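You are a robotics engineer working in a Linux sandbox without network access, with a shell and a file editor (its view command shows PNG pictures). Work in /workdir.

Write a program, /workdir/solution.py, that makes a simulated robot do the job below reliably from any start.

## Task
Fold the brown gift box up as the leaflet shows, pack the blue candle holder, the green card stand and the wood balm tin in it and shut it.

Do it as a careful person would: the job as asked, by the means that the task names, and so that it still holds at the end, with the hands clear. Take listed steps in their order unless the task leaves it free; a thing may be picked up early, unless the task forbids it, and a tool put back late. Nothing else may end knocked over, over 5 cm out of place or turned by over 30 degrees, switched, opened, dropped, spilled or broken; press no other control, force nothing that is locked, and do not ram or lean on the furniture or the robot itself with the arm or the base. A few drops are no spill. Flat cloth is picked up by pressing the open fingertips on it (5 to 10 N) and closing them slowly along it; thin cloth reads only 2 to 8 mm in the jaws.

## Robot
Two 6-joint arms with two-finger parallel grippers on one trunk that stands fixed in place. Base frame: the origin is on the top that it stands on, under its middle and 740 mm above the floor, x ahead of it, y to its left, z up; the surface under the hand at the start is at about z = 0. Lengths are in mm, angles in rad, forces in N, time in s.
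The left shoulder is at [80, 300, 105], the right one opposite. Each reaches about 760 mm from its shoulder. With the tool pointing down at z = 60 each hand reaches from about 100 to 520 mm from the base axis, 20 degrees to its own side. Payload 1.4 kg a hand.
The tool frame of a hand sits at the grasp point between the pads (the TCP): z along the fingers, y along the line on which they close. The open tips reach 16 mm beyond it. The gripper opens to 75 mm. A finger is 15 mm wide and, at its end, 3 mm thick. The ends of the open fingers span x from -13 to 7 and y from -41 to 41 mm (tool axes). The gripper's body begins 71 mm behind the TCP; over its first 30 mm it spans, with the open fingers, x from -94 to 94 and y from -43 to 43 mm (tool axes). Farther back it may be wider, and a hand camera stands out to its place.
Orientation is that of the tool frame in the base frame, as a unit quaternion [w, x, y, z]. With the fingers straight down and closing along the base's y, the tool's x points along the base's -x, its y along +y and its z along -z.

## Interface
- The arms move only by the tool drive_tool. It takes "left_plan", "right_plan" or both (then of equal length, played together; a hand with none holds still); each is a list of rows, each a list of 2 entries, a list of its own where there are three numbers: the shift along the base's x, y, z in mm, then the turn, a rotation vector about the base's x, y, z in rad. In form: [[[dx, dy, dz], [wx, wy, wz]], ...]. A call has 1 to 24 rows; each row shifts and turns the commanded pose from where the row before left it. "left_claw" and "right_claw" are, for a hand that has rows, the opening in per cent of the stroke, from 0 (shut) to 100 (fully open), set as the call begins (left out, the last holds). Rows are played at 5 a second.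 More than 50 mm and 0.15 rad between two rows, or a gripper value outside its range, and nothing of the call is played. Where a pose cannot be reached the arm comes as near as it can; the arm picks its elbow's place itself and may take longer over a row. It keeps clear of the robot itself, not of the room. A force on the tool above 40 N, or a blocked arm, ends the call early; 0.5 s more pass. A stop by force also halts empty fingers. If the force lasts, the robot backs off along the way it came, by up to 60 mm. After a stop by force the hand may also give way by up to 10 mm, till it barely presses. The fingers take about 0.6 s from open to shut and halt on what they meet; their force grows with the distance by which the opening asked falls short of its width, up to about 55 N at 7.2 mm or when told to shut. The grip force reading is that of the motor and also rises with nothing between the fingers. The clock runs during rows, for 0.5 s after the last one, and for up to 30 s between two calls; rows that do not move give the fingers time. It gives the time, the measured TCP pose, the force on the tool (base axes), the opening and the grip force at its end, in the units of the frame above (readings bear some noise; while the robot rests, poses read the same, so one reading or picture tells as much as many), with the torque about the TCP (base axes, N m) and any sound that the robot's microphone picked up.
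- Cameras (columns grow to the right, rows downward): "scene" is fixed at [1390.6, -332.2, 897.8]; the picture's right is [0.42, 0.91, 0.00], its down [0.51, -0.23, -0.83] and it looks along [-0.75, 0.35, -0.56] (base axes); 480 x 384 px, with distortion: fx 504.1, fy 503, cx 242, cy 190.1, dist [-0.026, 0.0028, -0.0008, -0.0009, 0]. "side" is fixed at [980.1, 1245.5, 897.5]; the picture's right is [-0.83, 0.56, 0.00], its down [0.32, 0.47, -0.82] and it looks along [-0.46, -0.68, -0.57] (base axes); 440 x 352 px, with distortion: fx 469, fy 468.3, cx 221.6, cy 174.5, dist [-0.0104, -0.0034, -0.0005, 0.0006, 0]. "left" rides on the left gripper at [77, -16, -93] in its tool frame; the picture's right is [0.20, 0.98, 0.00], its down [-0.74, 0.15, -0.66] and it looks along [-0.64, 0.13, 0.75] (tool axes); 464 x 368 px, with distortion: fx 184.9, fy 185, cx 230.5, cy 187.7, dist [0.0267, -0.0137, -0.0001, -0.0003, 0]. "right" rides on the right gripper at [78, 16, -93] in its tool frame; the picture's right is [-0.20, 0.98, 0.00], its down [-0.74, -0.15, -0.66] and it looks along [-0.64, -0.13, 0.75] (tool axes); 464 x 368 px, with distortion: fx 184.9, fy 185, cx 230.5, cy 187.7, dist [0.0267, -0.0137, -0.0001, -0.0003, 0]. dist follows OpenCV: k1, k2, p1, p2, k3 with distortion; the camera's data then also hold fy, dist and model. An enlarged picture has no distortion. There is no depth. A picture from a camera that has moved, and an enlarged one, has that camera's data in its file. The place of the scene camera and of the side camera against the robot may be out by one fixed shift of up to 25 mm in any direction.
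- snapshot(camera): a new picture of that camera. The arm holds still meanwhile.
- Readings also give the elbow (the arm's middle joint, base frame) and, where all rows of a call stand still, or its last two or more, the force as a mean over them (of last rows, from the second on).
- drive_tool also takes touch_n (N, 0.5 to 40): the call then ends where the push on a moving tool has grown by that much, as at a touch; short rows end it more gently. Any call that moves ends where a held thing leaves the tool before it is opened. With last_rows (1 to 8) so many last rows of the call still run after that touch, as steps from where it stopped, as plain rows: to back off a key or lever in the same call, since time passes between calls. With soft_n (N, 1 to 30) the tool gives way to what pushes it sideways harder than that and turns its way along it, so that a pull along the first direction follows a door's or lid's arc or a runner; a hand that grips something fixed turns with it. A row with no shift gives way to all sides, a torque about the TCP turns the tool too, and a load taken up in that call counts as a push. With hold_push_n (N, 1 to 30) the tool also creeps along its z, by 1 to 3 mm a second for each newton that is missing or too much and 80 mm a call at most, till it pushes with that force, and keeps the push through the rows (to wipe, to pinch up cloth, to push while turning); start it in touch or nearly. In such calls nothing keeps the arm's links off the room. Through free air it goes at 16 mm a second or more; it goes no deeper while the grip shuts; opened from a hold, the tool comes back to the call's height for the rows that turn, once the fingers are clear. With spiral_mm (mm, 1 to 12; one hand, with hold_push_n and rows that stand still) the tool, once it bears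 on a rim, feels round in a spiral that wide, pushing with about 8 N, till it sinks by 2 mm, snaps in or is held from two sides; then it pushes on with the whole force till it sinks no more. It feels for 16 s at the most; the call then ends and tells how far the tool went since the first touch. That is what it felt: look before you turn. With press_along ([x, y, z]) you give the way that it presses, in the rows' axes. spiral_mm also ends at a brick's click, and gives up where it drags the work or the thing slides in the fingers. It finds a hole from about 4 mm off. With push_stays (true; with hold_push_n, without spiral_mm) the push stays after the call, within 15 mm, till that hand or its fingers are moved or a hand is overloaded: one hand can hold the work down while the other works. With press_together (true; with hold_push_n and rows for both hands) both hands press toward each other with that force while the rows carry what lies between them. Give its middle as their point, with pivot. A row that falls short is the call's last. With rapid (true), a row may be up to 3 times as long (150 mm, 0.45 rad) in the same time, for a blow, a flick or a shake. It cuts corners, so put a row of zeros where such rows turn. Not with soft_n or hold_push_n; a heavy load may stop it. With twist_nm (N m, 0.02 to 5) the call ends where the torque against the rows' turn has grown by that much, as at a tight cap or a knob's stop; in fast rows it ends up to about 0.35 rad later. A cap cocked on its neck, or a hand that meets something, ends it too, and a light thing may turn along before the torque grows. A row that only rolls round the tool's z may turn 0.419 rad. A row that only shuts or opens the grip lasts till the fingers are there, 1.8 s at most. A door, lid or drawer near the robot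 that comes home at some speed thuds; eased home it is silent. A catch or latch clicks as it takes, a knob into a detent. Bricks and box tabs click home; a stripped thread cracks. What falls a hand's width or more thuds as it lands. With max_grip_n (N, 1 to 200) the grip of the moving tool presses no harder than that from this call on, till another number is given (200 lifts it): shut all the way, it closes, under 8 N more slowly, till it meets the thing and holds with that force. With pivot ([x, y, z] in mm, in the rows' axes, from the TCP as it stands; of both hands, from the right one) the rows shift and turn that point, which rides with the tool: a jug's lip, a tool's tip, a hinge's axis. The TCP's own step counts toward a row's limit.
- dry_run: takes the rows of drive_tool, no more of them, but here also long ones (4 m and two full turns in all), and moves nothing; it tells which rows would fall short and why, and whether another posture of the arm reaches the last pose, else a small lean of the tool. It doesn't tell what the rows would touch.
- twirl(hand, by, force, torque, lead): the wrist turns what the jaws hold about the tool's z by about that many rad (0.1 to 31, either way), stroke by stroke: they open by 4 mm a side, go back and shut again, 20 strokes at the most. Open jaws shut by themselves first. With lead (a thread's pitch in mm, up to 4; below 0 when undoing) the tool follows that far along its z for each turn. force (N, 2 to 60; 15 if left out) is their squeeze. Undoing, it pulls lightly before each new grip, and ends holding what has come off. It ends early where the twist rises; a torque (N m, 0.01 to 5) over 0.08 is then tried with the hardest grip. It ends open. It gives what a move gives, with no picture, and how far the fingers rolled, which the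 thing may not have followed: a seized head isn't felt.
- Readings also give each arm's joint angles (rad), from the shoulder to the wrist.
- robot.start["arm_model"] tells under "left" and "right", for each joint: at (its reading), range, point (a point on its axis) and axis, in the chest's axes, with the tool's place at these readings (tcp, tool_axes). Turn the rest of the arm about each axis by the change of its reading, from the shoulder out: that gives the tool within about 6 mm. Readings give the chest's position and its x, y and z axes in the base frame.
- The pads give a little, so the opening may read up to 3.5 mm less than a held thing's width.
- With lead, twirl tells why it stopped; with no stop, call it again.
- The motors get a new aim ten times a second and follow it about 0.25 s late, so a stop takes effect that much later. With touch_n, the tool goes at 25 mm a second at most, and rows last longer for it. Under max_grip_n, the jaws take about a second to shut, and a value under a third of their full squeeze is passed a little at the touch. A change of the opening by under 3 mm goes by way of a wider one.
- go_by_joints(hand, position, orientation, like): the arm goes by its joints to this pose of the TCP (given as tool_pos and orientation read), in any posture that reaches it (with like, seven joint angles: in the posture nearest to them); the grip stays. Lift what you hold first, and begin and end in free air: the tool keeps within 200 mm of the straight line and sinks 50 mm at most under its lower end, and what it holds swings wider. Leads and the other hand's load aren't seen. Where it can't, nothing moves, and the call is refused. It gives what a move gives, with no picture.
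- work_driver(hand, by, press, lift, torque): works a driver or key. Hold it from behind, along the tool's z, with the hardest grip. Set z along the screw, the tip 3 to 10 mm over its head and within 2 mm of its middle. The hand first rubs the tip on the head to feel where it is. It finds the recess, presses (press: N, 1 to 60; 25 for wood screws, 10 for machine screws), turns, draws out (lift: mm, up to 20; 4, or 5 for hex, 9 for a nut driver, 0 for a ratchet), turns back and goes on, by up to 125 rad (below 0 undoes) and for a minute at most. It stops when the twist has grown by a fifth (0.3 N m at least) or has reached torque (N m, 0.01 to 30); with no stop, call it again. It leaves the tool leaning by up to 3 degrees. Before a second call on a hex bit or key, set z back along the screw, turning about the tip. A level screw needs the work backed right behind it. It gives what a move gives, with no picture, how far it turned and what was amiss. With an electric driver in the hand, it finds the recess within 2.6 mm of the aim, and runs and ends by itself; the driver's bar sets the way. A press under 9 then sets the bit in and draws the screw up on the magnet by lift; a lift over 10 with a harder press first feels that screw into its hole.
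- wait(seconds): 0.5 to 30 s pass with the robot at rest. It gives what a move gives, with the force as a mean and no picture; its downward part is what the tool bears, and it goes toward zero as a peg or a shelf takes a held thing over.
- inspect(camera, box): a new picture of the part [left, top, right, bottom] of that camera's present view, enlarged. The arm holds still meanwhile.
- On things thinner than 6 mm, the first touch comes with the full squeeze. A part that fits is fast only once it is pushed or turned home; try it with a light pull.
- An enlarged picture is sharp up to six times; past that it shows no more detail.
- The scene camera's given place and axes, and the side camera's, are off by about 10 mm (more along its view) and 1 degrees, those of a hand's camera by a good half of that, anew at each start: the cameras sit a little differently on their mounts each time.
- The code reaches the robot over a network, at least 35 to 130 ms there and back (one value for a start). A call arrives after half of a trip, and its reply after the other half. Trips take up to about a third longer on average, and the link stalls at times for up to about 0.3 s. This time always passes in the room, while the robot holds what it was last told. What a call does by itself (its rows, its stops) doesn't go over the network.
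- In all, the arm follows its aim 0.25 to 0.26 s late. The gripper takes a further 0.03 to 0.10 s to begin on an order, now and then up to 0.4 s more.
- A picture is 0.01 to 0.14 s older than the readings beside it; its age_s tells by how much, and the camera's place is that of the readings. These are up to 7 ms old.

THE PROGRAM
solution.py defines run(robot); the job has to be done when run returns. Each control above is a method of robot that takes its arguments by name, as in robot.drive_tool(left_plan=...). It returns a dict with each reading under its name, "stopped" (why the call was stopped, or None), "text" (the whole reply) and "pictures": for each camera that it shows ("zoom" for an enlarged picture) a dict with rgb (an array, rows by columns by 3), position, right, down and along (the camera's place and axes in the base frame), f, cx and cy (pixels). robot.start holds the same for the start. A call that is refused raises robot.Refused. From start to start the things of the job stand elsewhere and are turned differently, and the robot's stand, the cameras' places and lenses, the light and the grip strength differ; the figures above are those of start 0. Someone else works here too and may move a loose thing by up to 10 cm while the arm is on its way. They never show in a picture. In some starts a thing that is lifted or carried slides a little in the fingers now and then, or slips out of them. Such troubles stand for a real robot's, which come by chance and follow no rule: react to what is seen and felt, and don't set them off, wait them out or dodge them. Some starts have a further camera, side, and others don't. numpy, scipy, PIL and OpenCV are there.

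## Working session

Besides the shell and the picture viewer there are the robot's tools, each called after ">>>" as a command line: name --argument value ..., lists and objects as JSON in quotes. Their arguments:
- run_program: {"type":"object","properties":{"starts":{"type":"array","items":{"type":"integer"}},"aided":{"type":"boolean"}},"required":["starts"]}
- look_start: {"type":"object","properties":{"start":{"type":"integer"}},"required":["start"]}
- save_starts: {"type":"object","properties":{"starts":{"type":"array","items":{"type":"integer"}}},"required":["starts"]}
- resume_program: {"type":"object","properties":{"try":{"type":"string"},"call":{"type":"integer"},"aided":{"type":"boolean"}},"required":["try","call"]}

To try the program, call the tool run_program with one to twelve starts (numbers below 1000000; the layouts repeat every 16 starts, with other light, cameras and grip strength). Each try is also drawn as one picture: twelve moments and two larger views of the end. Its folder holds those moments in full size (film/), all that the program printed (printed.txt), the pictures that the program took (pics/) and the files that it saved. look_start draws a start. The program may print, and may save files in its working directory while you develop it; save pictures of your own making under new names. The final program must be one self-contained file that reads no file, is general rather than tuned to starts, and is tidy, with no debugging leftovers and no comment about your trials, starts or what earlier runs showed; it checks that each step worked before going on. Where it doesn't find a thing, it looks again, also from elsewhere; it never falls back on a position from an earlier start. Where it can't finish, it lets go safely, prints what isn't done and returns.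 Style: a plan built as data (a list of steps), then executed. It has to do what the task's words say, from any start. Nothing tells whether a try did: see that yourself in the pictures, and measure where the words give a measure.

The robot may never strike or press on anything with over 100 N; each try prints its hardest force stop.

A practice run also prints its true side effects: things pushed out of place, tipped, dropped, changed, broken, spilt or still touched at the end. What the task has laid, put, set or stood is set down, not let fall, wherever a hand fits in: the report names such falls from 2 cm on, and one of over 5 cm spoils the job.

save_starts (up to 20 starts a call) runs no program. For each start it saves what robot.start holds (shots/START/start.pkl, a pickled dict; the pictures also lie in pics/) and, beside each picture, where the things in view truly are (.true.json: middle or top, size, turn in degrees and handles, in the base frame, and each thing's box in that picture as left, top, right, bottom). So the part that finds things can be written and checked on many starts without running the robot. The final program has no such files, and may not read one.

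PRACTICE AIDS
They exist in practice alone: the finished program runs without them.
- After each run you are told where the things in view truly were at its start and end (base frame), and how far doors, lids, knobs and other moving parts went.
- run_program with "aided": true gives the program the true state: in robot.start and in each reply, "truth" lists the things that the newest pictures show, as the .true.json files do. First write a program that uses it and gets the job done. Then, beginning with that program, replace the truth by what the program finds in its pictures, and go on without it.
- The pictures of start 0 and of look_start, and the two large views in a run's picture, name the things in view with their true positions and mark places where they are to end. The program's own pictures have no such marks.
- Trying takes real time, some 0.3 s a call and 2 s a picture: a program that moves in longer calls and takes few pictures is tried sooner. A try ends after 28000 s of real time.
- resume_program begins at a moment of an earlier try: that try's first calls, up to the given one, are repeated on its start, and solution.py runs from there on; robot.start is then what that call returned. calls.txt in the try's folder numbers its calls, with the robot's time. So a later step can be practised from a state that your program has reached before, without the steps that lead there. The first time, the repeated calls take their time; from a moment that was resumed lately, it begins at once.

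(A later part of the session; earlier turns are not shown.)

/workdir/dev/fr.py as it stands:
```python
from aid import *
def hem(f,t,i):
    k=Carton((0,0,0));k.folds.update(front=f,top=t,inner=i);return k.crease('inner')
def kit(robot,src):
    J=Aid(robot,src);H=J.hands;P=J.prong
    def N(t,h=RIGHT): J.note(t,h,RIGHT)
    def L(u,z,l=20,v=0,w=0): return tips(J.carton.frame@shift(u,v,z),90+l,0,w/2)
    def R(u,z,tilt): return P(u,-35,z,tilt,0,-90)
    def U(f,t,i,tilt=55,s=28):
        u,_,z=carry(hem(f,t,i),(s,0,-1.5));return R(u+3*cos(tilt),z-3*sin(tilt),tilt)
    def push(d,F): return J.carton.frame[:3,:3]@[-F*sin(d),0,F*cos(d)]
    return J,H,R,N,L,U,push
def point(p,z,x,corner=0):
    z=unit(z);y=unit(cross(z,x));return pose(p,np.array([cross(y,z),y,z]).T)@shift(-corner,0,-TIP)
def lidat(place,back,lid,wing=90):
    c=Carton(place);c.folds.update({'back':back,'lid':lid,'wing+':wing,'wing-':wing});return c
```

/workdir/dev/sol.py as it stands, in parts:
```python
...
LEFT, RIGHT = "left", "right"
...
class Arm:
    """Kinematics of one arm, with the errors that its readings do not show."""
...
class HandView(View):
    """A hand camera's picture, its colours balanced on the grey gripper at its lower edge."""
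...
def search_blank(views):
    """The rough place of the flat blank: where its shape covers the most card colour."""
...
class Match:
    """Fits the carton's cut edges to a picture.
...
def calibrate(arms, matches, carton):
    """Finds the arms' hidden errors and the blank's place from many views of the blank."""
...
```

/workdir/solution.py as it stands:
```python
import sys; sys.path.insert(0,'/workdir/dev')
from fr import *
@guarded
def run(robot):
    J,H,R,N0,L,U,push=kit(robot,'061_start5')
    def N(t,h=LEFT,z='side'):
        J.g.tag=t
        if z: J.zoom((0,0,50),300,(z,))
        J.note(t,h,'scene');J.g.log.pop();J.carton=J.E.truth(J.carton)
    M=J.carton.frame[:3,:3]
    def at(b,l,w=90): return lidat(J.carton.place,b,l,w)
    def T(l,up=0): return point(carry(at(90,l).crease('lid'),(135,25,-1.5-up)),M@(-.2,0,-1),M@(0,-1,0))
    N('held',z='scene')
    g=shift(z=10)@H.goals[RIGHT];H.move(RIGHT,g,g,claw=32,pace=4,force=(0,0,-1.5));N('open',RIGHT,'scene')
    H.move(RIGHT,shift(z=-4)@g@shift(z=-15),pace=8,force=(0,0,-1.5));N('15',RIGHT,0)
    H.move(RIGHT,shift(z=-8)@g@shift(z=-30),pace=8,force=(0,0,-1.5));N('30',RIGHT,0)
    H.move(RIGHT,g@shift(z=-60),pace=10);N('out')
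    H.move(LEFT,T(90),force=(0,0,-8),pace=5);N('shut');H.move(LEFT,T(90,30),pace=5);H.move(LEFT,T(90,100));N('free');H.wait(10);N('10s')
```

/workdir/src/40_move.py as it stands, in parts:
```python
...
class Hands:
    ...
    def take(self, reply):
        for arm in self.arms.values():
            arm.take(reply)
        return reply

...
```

```bash
cd /workdir; ./o : 3 .7
```

```text
== runs/062_start5
held t713 l lag -1 1 1 F -1 1 1 o0 | 303 227 -177 t0 back=90 be+=90 be-=90 flap=97 front=89 fe+=90 fe-=90 inner=86 lid=78 side+=90 side-=90 top=93 wing+=172 wing-=88
open t715 r lag -1 1 -0 F 1 -1 -1 o32 | 303 227 -177 t0 wing+=156
15 t716 r lag 2 -1 1 F -2 -3 0 o32 | 302 223 -179 t0 flap=95 wing+=142
30 t717 r lag 2 -2 3 F -2 -3 -0 o32 | 302 222 -179 t0 back=89 wing+=109
out t719 l lag -3 2 1 F -2 -1 2 o0 | 302 222 -179 t0 wing+=103
shut t722 l lag 3 1 -4 F -1 1 2 o0 | 302 222 -179 t0 back=90 flap=90 lid=90
free t725 l lag -0 -0 -0 F 3 0 -2 o0 | 302 222 -179 t0 
10s t736 l lag -1 0 0 F 1 -1 -0 o0 | 302 222 -179 t0 
real 66
```

View /workdir/pics/m0.png

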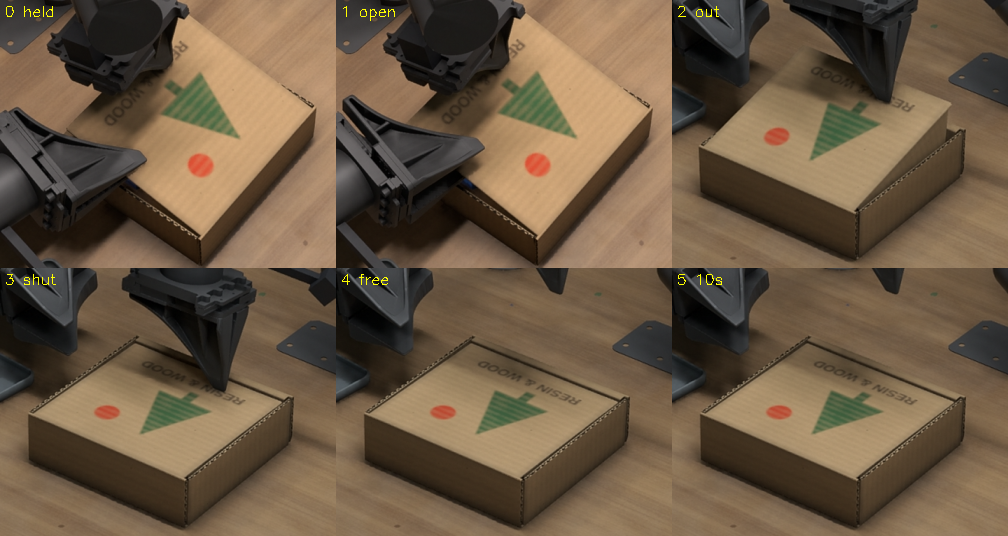

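```bash
cd /workdir
cat runs/017_start8/solution.py; cat dev/draw.py dev/build.py dev/mont.py; cat runs/017_start8/out.txt | tail -3; ls -la --time-style=full-iso runs/017_*/out.txt runs/017_*/solution.py | cut -c40-
```

```text
import sys; sys.path.insert(0,'/workdir/dev')
from sol import *
from spy import Spy
def held(arm,p,out,side,roll):
    b=arm.points[0]; az=np.degrees(np.arctan2(p[1]-b[1],p[0]-b[0]))
    return shift(*p)@turn(Z,az)@turn(Y,-out)@turn(X,side)@turn(Z,roll)@DOWN
VL=[(460, 370, 170, 25, -40, -90), (410, 300, 130, 0, 20, -115), (300, 220, 130, 10, 40, -105), (340, 210, 110, 30, 0, -40), (450, 240, 140, 15, 25, 5), (470, 270, 140, 15, 5, -5), (330, 380, 110, 30, -35, 50), (340, 240, 120, 15, -45, 100), (400, 180, 90, -5, -15, 110), (350, 310, 100, 30, 15, 50), (460, 130, 150, 25, 40, 85), (380, 280, 110, 55, 0, 110)]
VR=[(310, 130, 180, 50, 35, 90), (540, 120, 170, 50, 35, 90), (290, 190, 160, 30, 30, 75), (380, 140, 120, 20, -5, 80), (280, 170, 90, 20, -30, 65), (350, 190, 100, 35, -25, 60), (440, 120, 120, 50, 45, -90), (320, 80, 170, 30, 35, -110), (320, 100, 160, 15, 10, -110), (370, 200, 200, 45, -25, -105), (320, 120, 140, 65, -10, -95), (320, 90, 150, 75, 40, -110)]
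def run(robot):
    g=Spy(robot); H=Hands(g)
    for h,V in((LEFT,VL),(RIGHT,VR)):
        a=H.arms[h]
        for v in V:
            H.swing(h,held(a,v[:3],*v[3:]),claw=75); H.wait(); g.tag=h; g.snapshot(camera=h)
            g.p(v,np.degrees(a.joints-a.aim).round(2).tolist(),difference(a.forward(a.aim),a.forward(a.joints))[:3],a.force)
        if h==LEFT: H.swing(h,held(a,(420,480,160),20,0,0))
    g.save()
from sol import *
def draw(view,carton,camera,sc=2):
    im=cv2.resize(np.clip(view.rgb,0,255).astype('u1'),None,fx=sc,fy=sc,interpolation=cv2.INTER_CUBIC)
    F=carton.panels();o=BLANK.owner
    eye=np.array([carry(inverse(f),camera[:3,3]) for f in F])[o]
    fl=BLANK.points-CARD*Z*(eye[:,2:]<1.5)
    P=np.einsum('nij,nj->ni',F[o,:3,:3],fl)+F[o,:3,3];h=carton.hides(camera[:3,3],P,o)
    for x,k in zip(view.pixels(P,camera),h):
        if not k and np.abs(x).max()<3000: cv2.circle(im,tuple(int(round(c)) for c in (x+.5)*sc-.5),1,(0,255,255),-1)
    return im
import glob
def source(): return ''.join(open(f).read() for f in sorted(glob.glob('/workdir/src/*.py'))).rstrip()+'\n'
if __name__=='__main__': open('/workdir/dev/sol.py','w').write(source())
import sys,pickle,glob,cv2,numpy as np
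def last(): return sorted(glob.glob('/workdir/runs/*'))[-1]
def mont(ims,cols=4,out='/workdir/pics/m0.png',sc=1):
    w,h=int(480*sc),int(384*sc)
    W=np.zeros((h*((len(ims)-1)//cols+1),w*min(cols,len(ims)),3),np.uint8)
    for i,(t,m) in enumerate(ims):
        m=cv2.resize(np.ascontiguousarray(m),(w,h),interpolation=cv2.INTER_AREA if sc<1 else cv2.INTER_CUBIC); cv2.putText(m,str(t),(4,16),0,0.5,(255,255,0),1)
        W[(i//cols)*h:(i//cols+1)*h,(i%cols)*w:(i%cols+1)*w]=m
    cv2.imwrite(out,W[...,::-1])
if __name__=='__main__':
    d=last() if len(sys.argv)<2 or sys.argv[1]=='-' else glob.glob('/workdir/runs/'+sys.argv[1]+'_*')[0]
    log=pickle.load(open(d+'/log.pkl','rb'))[1:]
    ims=[(f'{i} {e[0]}',list(e[1]['pictures'].values())[0]['rgb']) for i,e in enumerate(log)]
    if len(sys.argv)>2: ims=eval('ims['+sys.argv[2]+']') if ':' in sys.argv[2] else [ims[i] for i in eval('['+sys.argv[2]+']')]
    mont(ims,int(sys.argv[3]) if len(sys.argv)>3 else 4,sc=float(sys.argv[4]) if len(sys.argv)>4 else 1)
(320, 120, 140, 65, -10, -95) [0.07, -0.0, 0.5, -0.08, 0.08, 0.2] [-1.3 -1.3 -3.4] [ 1.2  2.8 -0.3]
(320, 90, 150, 75, 40, -110) [-0.05, 0.12, -0.17, 0.23, 0.18, -0.31] [ 1.1  0.2 -0.8] [-0.2 -1.3  0.9]
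real 63
2 14:14:44.958325615 +0000 runs/017_start17/out.txt
2 14:13:43.317717051 +0000 runs/017_start17/solution.py
2 14:14:46.306325555 +0000 runs/017_start5/out.txt
2 14:13:43.008476820 +0000 runs/017_start5/solution.py
2 14:14:49.278325421 +0000 runs/017_start6/out.txt
2 14:13:45.717856826 +0000 runs/017_start6/solution.py
2 14:14:46.418325549 +0000 runs/017_start8/out.txt
2 14:13:42.020570888 +0000 runs/017_start8/solution.py
```

```bash
cd /workdir; cat dev/t5.py | head -40; python3 - <<'E'
import json,glob,numpy as np
for n in range(16):
    T={}
    for f in glob.glob(f'/workdir/shots/{n}/pics/*.true.json'):
        d=json.load(open(f))
        for t in (d if isinstance(d,list) else d.get('things',d)): T[t['name']]=t
    print(n,[(*map(int,T[k]['centre'][:2]),int(T[k]['yaw'])) if k in T else None for k in('blue candle holder','green card stand','wood balm tin')],end='; ' if n%2==0 else '\n')
E
```

```text
import sys;sys.path.insert(0,'/workdir/dev')
from exp import *
s=pickle.load(open('/workdir/shots/0/start.pkl','rb'));L=Arm(s,LEFT)
def mg(T,a=L):
    q=a.solve(T,a.home)
    if np.linalg.norm(difference(a.forward(q),T)[:3])>1: return ' far'
    m=np.minimum(q-a.limits[:,0],a.limits[:,1]-q);return '%3.0f%s'%(np.degrees(m.min()),'abcdef'[m.argmin()])
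if __name__=='__main__':
  for pl in((430,255,0),(420,260,8)):
    c=Carton(pl)
    for n,sg in(('side+',1),('side-',-1),('wing+',1),('wing-',-1)):
        for u in ((-55,0) if 'side' in n else (10,)):
            C=c.crease(n,0)@shift(0,-sg*u,0)
            print(pl,n,u,[mg(C@turn(Y,-a)@shift(x,0,z)@turn(Z,-90*sg)@DOWN) for x,z in((25,18),(0,35)) for a in(-25,-15,0,30,50,62,68)])
0 [(334, -29, 89), (419, -31, 89), (504, -33, 89)]; 1 [(379, -5, -91), (294, -4, -91), (209, -3, -91)]
2 [(344, -30, -102), (261, -12, -102), (178, 6, -102)]; 3 [(315, -10, 86), (399, -16, 86), (484, -22, 86)]
4 [(362, -19, -93), (277, -14, -93), (192, -10, -93)]; 5 [(324, -17, 84), (409, -26, 84), (494, -34, 84)]
6 [(310, -42, 92), (395, -38, 92), (480, -35, 92)]; 7 [(290, -27, 91), (375, -25, 91), (460, -24, 91)]
8 [(200, 2, 77), (283, -18, 77), (366, -38, 77)]; 9 [(333, -25, 96), (417, -16, 96), (502, -8, 96)]
10 [(254, -18, 83), (338, -29, 83), (422, -40, 83)]; 11 [(275, -37, 97), (360, -27, 97), (444, -16, 97)]
12 [(317, -15, 85), (401, -22, 85), (486, -29, 85)]; 13 [(328, -23, 86), (413, -29, 86), (498, -34, 86)]
14 [(323, -16, 85), (408, -23, 85), (493, -29, 85)]; 15 [(273, -15, 88), (358, -17, 88), (443, -19, 88)]
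```

```bash
cd /workdir; head -8 runs/045_start5/out.txt; cat runs/046_start5/out.txt; grep -v "^\[" runs/050_start5/out.txt; cat > /tmp/t.py <<'E'
import sys,time; sys.path.insert(0,'/workdir/dev')
from exp import *
for d in sorted(glob.glob('/workdir/runs/017*')):
    t=time.process_time();log=pickle.load(open(d+'/log.pkl','rb'));A={h:Arm(log[0][1],h) for h in(LEFT,RIGHT)};V=[]
    for h,r,last,place,f in log[1:]: A[h].take(last);V.append(HandView(r['pictures'][h],A[h]))
    c=search_blank(V[:12]);t1=time.process_time();r=c.place-place
    M=[Match(v,c,camera=(12,.04)) for v in V];t2=time.process_time()
    c=calibrate(list(A.values()),M,c);print(d[-7:],r,c.place-place,np.round([t1-t,t2-t1,time.process_time()-t2],1),[int(m.share*100) for m in M])
E
python3 /tmp/t.py
```

```text
143 t257 r lag 3 0 -6 F 7 -0 4 o0 | 371 331 -105 t0 be+=79 be-=79 front=92 fe+=106 fe-=107 inner=13 side+=82 side-=82 top=40
ears t265 l lag -9 -0 -6 F -3 -4 24 o74 | 372 333 -105 t0 be+=60 be-=64 front=91 fe+=92 fe-=90 inner=11 side+=92 side-=89 top=43
eased t266 r lag -1 2 -4 F -3 -0 1 o0 | 372 333 -105 t1 front=88 inner=5 top=28
160 t269 r lag 4 0 -8 F 5 -0 5 o0 | 372 333 -105 t0 front=90 inner=13 top=67
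177 t270 r lag 0 1 -2 F 1 1 7 o0 | 372 333 -105 t0 inner=18 top=71
194 t271 r lag -2 0 -2 F 4 -1 8 o0 | 372 333 -105 t0 fe+=90 inner=32 top=73
off ears t273 r lag 0 1 -6 F 0 -0 6 o0 | 372 332 -105 t0 be+=62 inner=28 side+=89 top=86
took t279 l lag -2 6 -3 F 0 0 1 o56 | 372 332 -105 t0 inner=24 top=90
took t279 l lag 1 4 -1 F -1 1 2 o47 | 372 332 -105 t0 be+=62 be-=64 front=89 fe+=90 fe-=90 inner=23 side+=89 side-=89 top=91
38 t281 l lag 2 3 -1 F -0 1 3 o36 | 373 330 -107 t0 inner=26 top=96
alone t283 l lag 2 3 -1 F 1 0 4 o36 | 371 329 -105 t0 
50 t284 l lag 2 3 3 F 1 2 8 o32 | 372 330 -106 t0 inner=31
60 t285 l lag 2 2 1 F 0 -2 8 o26 | 371 330 -106 t0 inner=41
70 t286 l lag 2 2 0 F -1 -2 4 o26 | 372 331 -106 t0 inner=53
80 t288 l lag 0 2 1 F -0 2 8 o19 | 372 333 -106 t0 inner=68 top=93
shut t290 l lag -3 1 3 F 0 1 4 o15 | 372 334 -106 t0 inner=89 top=78
down t290 l lag -3 1 0 F 1 4 22 o15 | 372 334 -106 t0 inner=92
open t293 l lag -6 -0 3 F 0 0 1 o30 | 373 339 -106 t0 inner=106 top=70
off t294 l lag -1 3 2 F 0 0 -2 o30 | 373 339 -106 t0 
real 67
pinch t300 l lag 2 0 2 F -0 1 3 o9 | 374 339 -107 t1 be+=63 be-=64 front=90 fe+=90 fe-=90 inner=109 side+=88 side-=90 top=71
down t302 l lag 1 -1 -1 F 1 -1 26 o9 | 374 339 -107 t0 
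open t304 l lag 1 0 2 F 0 -2 1 o24 | 374 339 -107 t0 inner=103 top=76
  !! 309.3 ['heard: click, click']
15 t309 l lag 1 4 -4 F 0 3 14 o0 | 374 339 -107 t0 inner=96 top=83
22 t310 l lag 1 4 -6 F 0 0 20 o0 | 374 339 -107 t0 inner=87 top=94
30 t312 l lag 1 2 -8 F -0 2 26 o0 | 374 339 -107 t0 
off t315 l lag 1 2 -1 F 1 1 -2 o0 | 374 339 -107 t0 
real 55
start17 [-0.3 -4.  -2. ] [ 1.7  2.3 -0. ] [1.2 9.1 6.2] [89, 90, 95, 95, 98, 99, 99, 91, 81, 92, 88, 96, 95, 88, 98, 93, 90, 92, 95, 96, 99, 100, 96, 92]
_start5 [-83.3 -39.2   1. ] [-104.9  -38.1   -1.8] [1.2 8.9 3.2] [43, 28, 25, 43, 12, 5, 29, 25, 29, 55, 30, 19, 37, 25, 41, 42, 30, 33, 32, 33, 21, 42, 32, 55]
_start6 [ 9.8 -3.6  0. ] [-8.8  7.   0.7] [0.8 9.  4.7] [94, 91, 96, 98, 98, 100, 99, 97, 89, 95, 95, 97, 87, 85, 88, 92, 87, 93, 93, 94, 100, 99, 98, 93]
_start8 [ 3.4 -7.3  0. ] [-3.7  6.1  0.8] [1.  9.8 3.4] [85, 80, 84, 96, 91, 79, 93, 96, 90, 90, 75, 93, 99, 84, 99, 80, 91, 88, 81, 80, 82, 87, 90, 88]
```

```bash
cd /workdir; ls; ls src dev; wc -l src/* dev/*.py
```

```text
an1.py
an2.py
an3.py
cal
dev
fit005.pkl
o
pics
rect.py
runs
shots
show_truth.py
solution.py
src
start0
dev:
__pycache__
aid.py
body.py
build.py
draw.py
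exp.py
fake.py
fold.py
fr.py
kin.py
mont.py
rig.py
sol.py
spy.py
t5.py
views.py
vis.py

src:
10_base.py
20_carton.py
30_see.py
32_match.py
40_move.py
60_fold.py
  203 src/10_base.py
  111 src/20_carton.py
   24 src/30_see.py
  164 src/32_match.py
   82 src/40_move.py
  160 src/60_fold.py
   31 dev/aid.py
   17 dev/body.py
    3 dev/build.py
   10 dev/draw.py
   33 dev/exp.py
   34 dev/fake.py
   35 dev/fold.py
   16 dev/fr.py
   38 dev/kin.py
   15 dev/mont.py
   77 dev/rig.py
  742 dev/sol.py
   41 dev/spy.py
   14 dev/t5.py
   41 dev/views.py
   54 dev/vis.py
 1945 total
```

```bash
cd /workdir; cat src/10_base.py src/20_carton.py
```

```text
"""Folds the gift box, packs the candle holder, the card stand and the balm tin, and shuts it.

Lengths are in mm, forces in N, fold angles in degrees and joint angles in rad.
Poses are 4 x 4 matrices.
"""
import cv2
import numpy as np
from scipy.optimize import least_squares
from scipy.spatial.transform import Rotation

X, Y, Z = np.eye(3)
LEFT, RIGHT = "left", "right"


class Trouble(Exception):
    """A step did not work."""


# ---------------------------------------------------------------- geometry

def sin(degrees):
    return np.sin(np.radians(degrees))


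def cos(degrees):
    return np.cos(np.radians(degrees))


def stages(start, end, step):
    """Values from just after start up to end, at most a step apart."""
    return np.linspace(start, end, int(abs(end - start) / step) + 2)[1:]


def unit(vector):
    vector = np.asarray(vector, float)
    return vector / (np.linalg.norm(vector, axis=-1, keepdims=True) + 1e-12)


def cross(a, b):
    a, b = np.asarray(a), np.asarray(b)
    return a[..., [1, 2, 0]] * b[..., [2, 0, 1]] - a[..., [2, 0, 1]] * b[..., [1, 2, 0]]


def pose(position=(0, 0, 0), axes=np.eye(3)):
    result = np.eye(4)
    result[:3, :3], result[:3, 3] = axes, position
    return result


def shift(x=0, y=0, z=0):
    return pose((x, y, z))


def turn(axis, degrees, point=(0, 0, 0)):
    """The rotation about a line through a point."""
    x, y, z = axis
    skew = np.array([[0, -z, y], [z, 0, -x], [-y, x, 0]])
    angle = np.radians(degrees)
    axes = np.eye(3) + np.sin(angle) * skew + (1 - np.cos(angle)) * skew @ skew
    return pose(point - axes @ point, axes)


def twist(six):
    return pose(six[:3], Rotation.from_rotvec(six[3:]).as_matrix())


def untwist(frame):
    return np.r_[frame[:3, 3], Rotation.from_matrix(frame[:3, :3]).as_rotvec()]


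def inverse(frame):
    return pose(-frame[:3, :3].T @ frame[:3, 3], frame[:3, :3].T)


def carry(frame, points):
    return np.asarray(points, float) @ frame[:3, :3].T + frame[:3, 3]


def difference(start, end):
    """Shift and rotation vector, in the outer axes, that lead from one pose to another."""
    return untwist(pose(end[:3, 3] - start[:3, 3], end[:3, :3] @ start[:3, :3].T))


def advance(frame, six):
    return pose(frame[:3, 3] + six[:3], twist(six)[:3, :3] @ frame[:3, :3])


def squared_up(columns):
    return Rotation.from_matrix(np.array(columns, float).T).as_matrix()


def on_table(x, y, heading):
    return shift(x, y) @ turn(Z, heading)


DOWN = turn(Y, 180)


# ---------------------------------------------------------------- arms

JOINTS = [0, 1, 3, 4, 5, 6]
STIFFNESS = np.array([200, 200, 200, 16, 14, 12])  # N m per rad
MOST_TORQUE = np.array([8, 10, 8, 2.5, 2.0, 0.6])  # N m that a working hand adds
WRIST_PLAY = 0.0042  # rad to either side
WRIST_ROOM = 0.06  # rad kept off the end of the wrist's pitch
TIP = 16  # from the TCP to the fingertips
OPEN = 75
# Spread of what the readings hide: joint offsets, the arm's mount and the camera's mount.
ERROR_SPREAD = np.r_[0.008, 0.012, 0.008, [0.035] * 3, [4] * 3, [0.011] * 3, [4] * 3, [0.007] * 3]


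class Arm:
    """Kinematics of one arm, with the errors that its readings do not show."""

    def __init__(self, start, side):
        model, chest = start["arm_model"][side], np.array(start["chest position"])
        self.side = side
        self.home = np.array(model["at"])[JOINTS]
        self.limits = np.array(model["range"])[JOINTS]
        self.points = np.array(model["point"])[JOINTS] + chest
        self.axes = unit(np.array(model["axis"])[JOINTS])
        self.tool = pose(np.array(model["tcp"]) + chest, squared_up(model["tool_axes"]))
        self.errors = np.zeros(len(ERROR_SPREAD))
        self.take(start)
        self.aim = self.joints
        self.mount = inverse(self.forward(self.joints)) @ View(start["pictures"][side]).frame

    def take(self, reply):
        w, *xyz = reply[self.side + "_orientation"]
        tool = pose(reply[self.side + "_tool_pos"], Rotation.from_quat([*xyz, w]).as_matrix())
        self.joints = self.solve(tool, np.array(reply[self.side + "_joint angles"])[JOINTS])
        self.opening = reply[self.side + "_opening"]
        self.force = np.array(reply[self.side + "_contact_force"])

    def chain(self, joints):
        """The tool's pose, and a point on and the direction of each joint's axis."""
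        frame, points, axes = np.eye(4), [], []
        for point, axis, angle in zip(self.points, self.axes, np.degrees(joints - self.home)):
            points.append(carry(frame, point))
            axes.append(frame[:3, :3] @ axis)
            frame = frame @ turn(axis, angle, point)
        return frame @ self.tool, np.array(points), np.array(axes)

    def forward(self, joints):
        return self.chain(joints)[0]

    def solve(self, target, joints):
        for _ in range(60):
            tool, points, axes = self.chain(joints)
            miss = difference(tool, target) * [1, 1, 1, 200, 200, 200]
            if np.linalg.norm(miss) < 0.03:
                break
            slope = np.hstack([cross(axes, tool[:3, 3] - points), 200 * axes])
            step = np.linalg.solve(slope @ slope.T + 20 * np.eye(6), slope @ miss)
            joints = joints + step * min(1, 0.4 / np.abs(step).max())
        return joints

    def room(self, target):
        """By how many degrees the joints stay off their ends with the tool at a pose."""
        joints = self.solve(inverse(self.stand) @ target, self.home)
        miss = np.linalg.norm(difference(self.stand @ self.forward(joints), target)[:3])
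        joints = joints - self.errors[:6]
        return np.degrees(np.minimum(joints - self.limits[:, 0], self.limits[:, 1] - joints).min()) - 20 * miss

    def hidden(self, joints):
        """How far the links stand from what the motors read: offsets, and play taken up by weight."""
        tool, points, axes = self.chain(joints)
        weight_at = 0.37 * points[5] + 0.63 * carry(tool, (-44, 0, -90))
        levers = (cross(weight_at - points[3:5], -Z) * axes[3:5]).sum(1)
        return self.errors[:6] + np.r_[0, 0, 0, WRIST_PLAY * np.tanh(levers / 5), 0]

    @property
    def stand(self):
        return pose(self.points[0]) @ twist(self.errors[6:12]) @ pose(-self.points[0])

    def true_tool(self, joints=None):
        joints = self.joints if joints is None else joints
        return self.stand @ self.forward(joints + self.hidden(joints))

    def true_camera(self, joints):
        return self.true_tool(joints) @ self.mount @ twist(self.errors[12:])

    def order(self, target, near, force=(0, 0, 0)):
        """The motor angles at which the tool truly stands at a pose while its tips exert a force.

        Where the wrist does not bend that far, the tool leans about its tips.
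        """
        target, joints = inverse(self.stand) @ target, near
        for _ in range(8):
            joints = self.solve(target, joints)
            tool, points, axes = self.chain(joints)
            excess = joints[3] + max(0, -self.errors[3]) + WRIST_ROOM - self.limits[3, 1]
            if excess < 0.003:
                break
            target = turn(axes[3], -np.degrees(0.8 * excess), carry(target, TIP * Z)) @ target
        torques = cross(axes, carry(tool, TIP * Z) - points) @ np.asarray(force) / 1000
        motors = joints - self.hidden(joints)
        low, high = self.limits.T + [[0.01], [-0.01]]
        if np.linalg.norm(difference(tool, target)[:3]) > 8 or np.abs(motors - np.clip(motors, low, high)).max() > 0.15:
            raise Trouble(f"the {self.side} hand does not reach there")
        return np.clip(motors + torques / STIFFNESS, low, high)


# ---------------------------------------------------------------- the carton

CARD = 3.0  # thickness


def both_halves(half):
    return half + [(u, -v) for u, v in reversed(half)]


def list_panels():
    """name: (parent, point on the crease, direction away from it, outline) on the flat blank.

    The origin is the middle of the floor; x leads to the front wall and y to the side marked +.
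    """
    panels = {
        "floor": (None, (0, 0), (1, 0), both_halves([(81.5, 86.5), (-81.5, 86.5)])),
        "front": ("floor", (81.5, 0), (1, 0), both_halves([(130.7, 88.2), (81.5, 88.2)])),
        "top": ("front", (130.7, 0), (1, 0), both_halves([(137.4, 84), (130.7, 84)])),
        "inner": ("top", (137.4, 0), (1, 0),
                  both_halves([(184, 30), (187, 32), (187, 64), (184, 66), (184, 81.3), (137.4, 84)])),
        "back": ("floor", (-81.5, 0), (-1, 0), both_halves([(-81.5, 86.6), (-131, 86.6)])),
        "lid": ("back", (-131, 0), (-1, 0), both_halves([(-131, 82.3), (-282.5, 82.3)])),
        "flap": ("lid", (-282.5, 0), (-1, 0), both_halves([(-282.5, 77), (-322.8, 65.5)])),
    }
    paired = {
        "side": ("floor", (0, 86.5), (0, 1), [(78.4, 86.5), (78.4, 135.8), (-78.4, 135.8), (-78.4, 86.5)]),
        "front ear": ("side", (78.4, 86.5), (1, 0),
                      [(78.4, 90), (137.7, 90), (137.7, 124), (118, 133.7), (78.4, 133.7)]),
        "back ear": ("side", (-78.4, 86.5), (-1, 0),
                     [(-78.4, 133.7), (-114.5, 133.7), (-134, 123.7), (-134, 90), (-78.4, 90)]),
        "wing": ("lid", (-206, 82.3), (0, 1),
                 [(-137, 82.3), (-138.6, 90.5), (-144, 99), (-153, 107), (-165.5, 115.5), (-181.4, 123),
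                  (-260, 123), (-275.5, 82.3)]),
    }
    for mark, sign in (("+", 1), ("-", -1)):
        for name, (parent, (u, v), (du, dv), outline) in paired.items():
            panels[name + mark] = (parent + mark if parent in paired else parent, (u, sign * v),
                                   (du, sign * dv), [(a, sign * b) for a, b in outline][::sign])
    return panels


PANELS = list_panels()
NAMES = list(PANELS)
SLOTS = [[(72.6, v - 18.5), (72.6, v + 18.5), (77.3, v + 18.5), (77.3, v - 18.5)] for v in (48, -48)]


class Blank:
    """The flat blank: which panel lies where, and points along its cut edges."""

    def __init__(self):
        self.map = np.full((1400, 1400), -1, np.int16)
        outlines = [(i, panel[3]) for i, panel in enumerate(PANELS.values())]
        for index, outline in outlines + [(-1, slot) for slot in SLOTS]:
            cv2.fillPoly(self.map, [np.round(2 * np.array(outline) + 700).astype(np.int32)], index)
        samples = []
        for index, outline in outlines + [(0, slot) for slot in SLOTS]:
            for a, b in zip(np.array(outline, float), np.roll(outline, -1, 0)):
                count = int(np.linalg.norm(b - a) / 4)
                samples += [(index, *(a + (b - a) * (k + 0.5) / count), CARD, *unit(b - a), 0) for k in range(count)]
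        samples = np.array(samples)
        samples = samples[self.panel_at(samples[:, 1:4] + cross(samples[:, 4:], Z)) < 0]
        self.owner, self.points, self.along = samples[:, 0].astype(int), samples[:, 1:4], samples[:, 4:]
        self.outward = cross(self.along, Z)

    def panel_at(self, points):
        cells = np.clip(np.round(2 * points[..., :2] + 700), 0, 1399).astype(int)
        return self.map[cells[..., 1], cells[..., 0]]


BLANK = Blank()


class Carton:
    """Where the carton lies and how far each crease is folded."""

    def __init__(self, place, folds=None):
        self.place = np.array(place, float)
        self.folds = dict(folds or dict.fromkeys(PANELS, 0.0))

    @property
    def frame(self):
        return on_table(*self.place)

    def panel(self, name, angle=None):
        """Takes points of the flat blank to where this panel has them."""
        parent, point, outward, _ = PANELS[name]
        if parent is None:
            return self.frame
        angle = self.folds[name] if angle is None else angle
        return self.panel(parent) @ turn(cross([*outward, 0], Z), angle, np.array([*point, CARD / 2]))

    def crease(self, name, angle=None):
        """A panel's own frame: origin on its crease, x out along it, z off its inner face."""
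        _, point, (du, dv), _ = PANELS[name]
        return self.panel(name, angle) @ shift(*point, CARD / 2) @ turn(Z, np.degrees(np.arctan2(dv, du)))

    def panels(self):
        return np.array([self.panel(name) for name in PANELS])

    def hides(self, eye, points, owner):
        """Which of the points another panel than their own hides from the eye."""
        hidden = np.zeros(len(points), bool)
        for index, frame in enumerate(self.panels()):
            start, ends = carry(inverse(frame), eye), carry(inverse(frame), points)
            for face in (0, CARD):
                part = (start[2] - face) / (start[2] - ends[:, 2] + 1e-9)
                met = BLANK.panel_at(start + part[:, None] * (ends - start)) == index
                hidden |= met & (part > 0) & (part < 0.995) & (owner != index)
        return hidden
```

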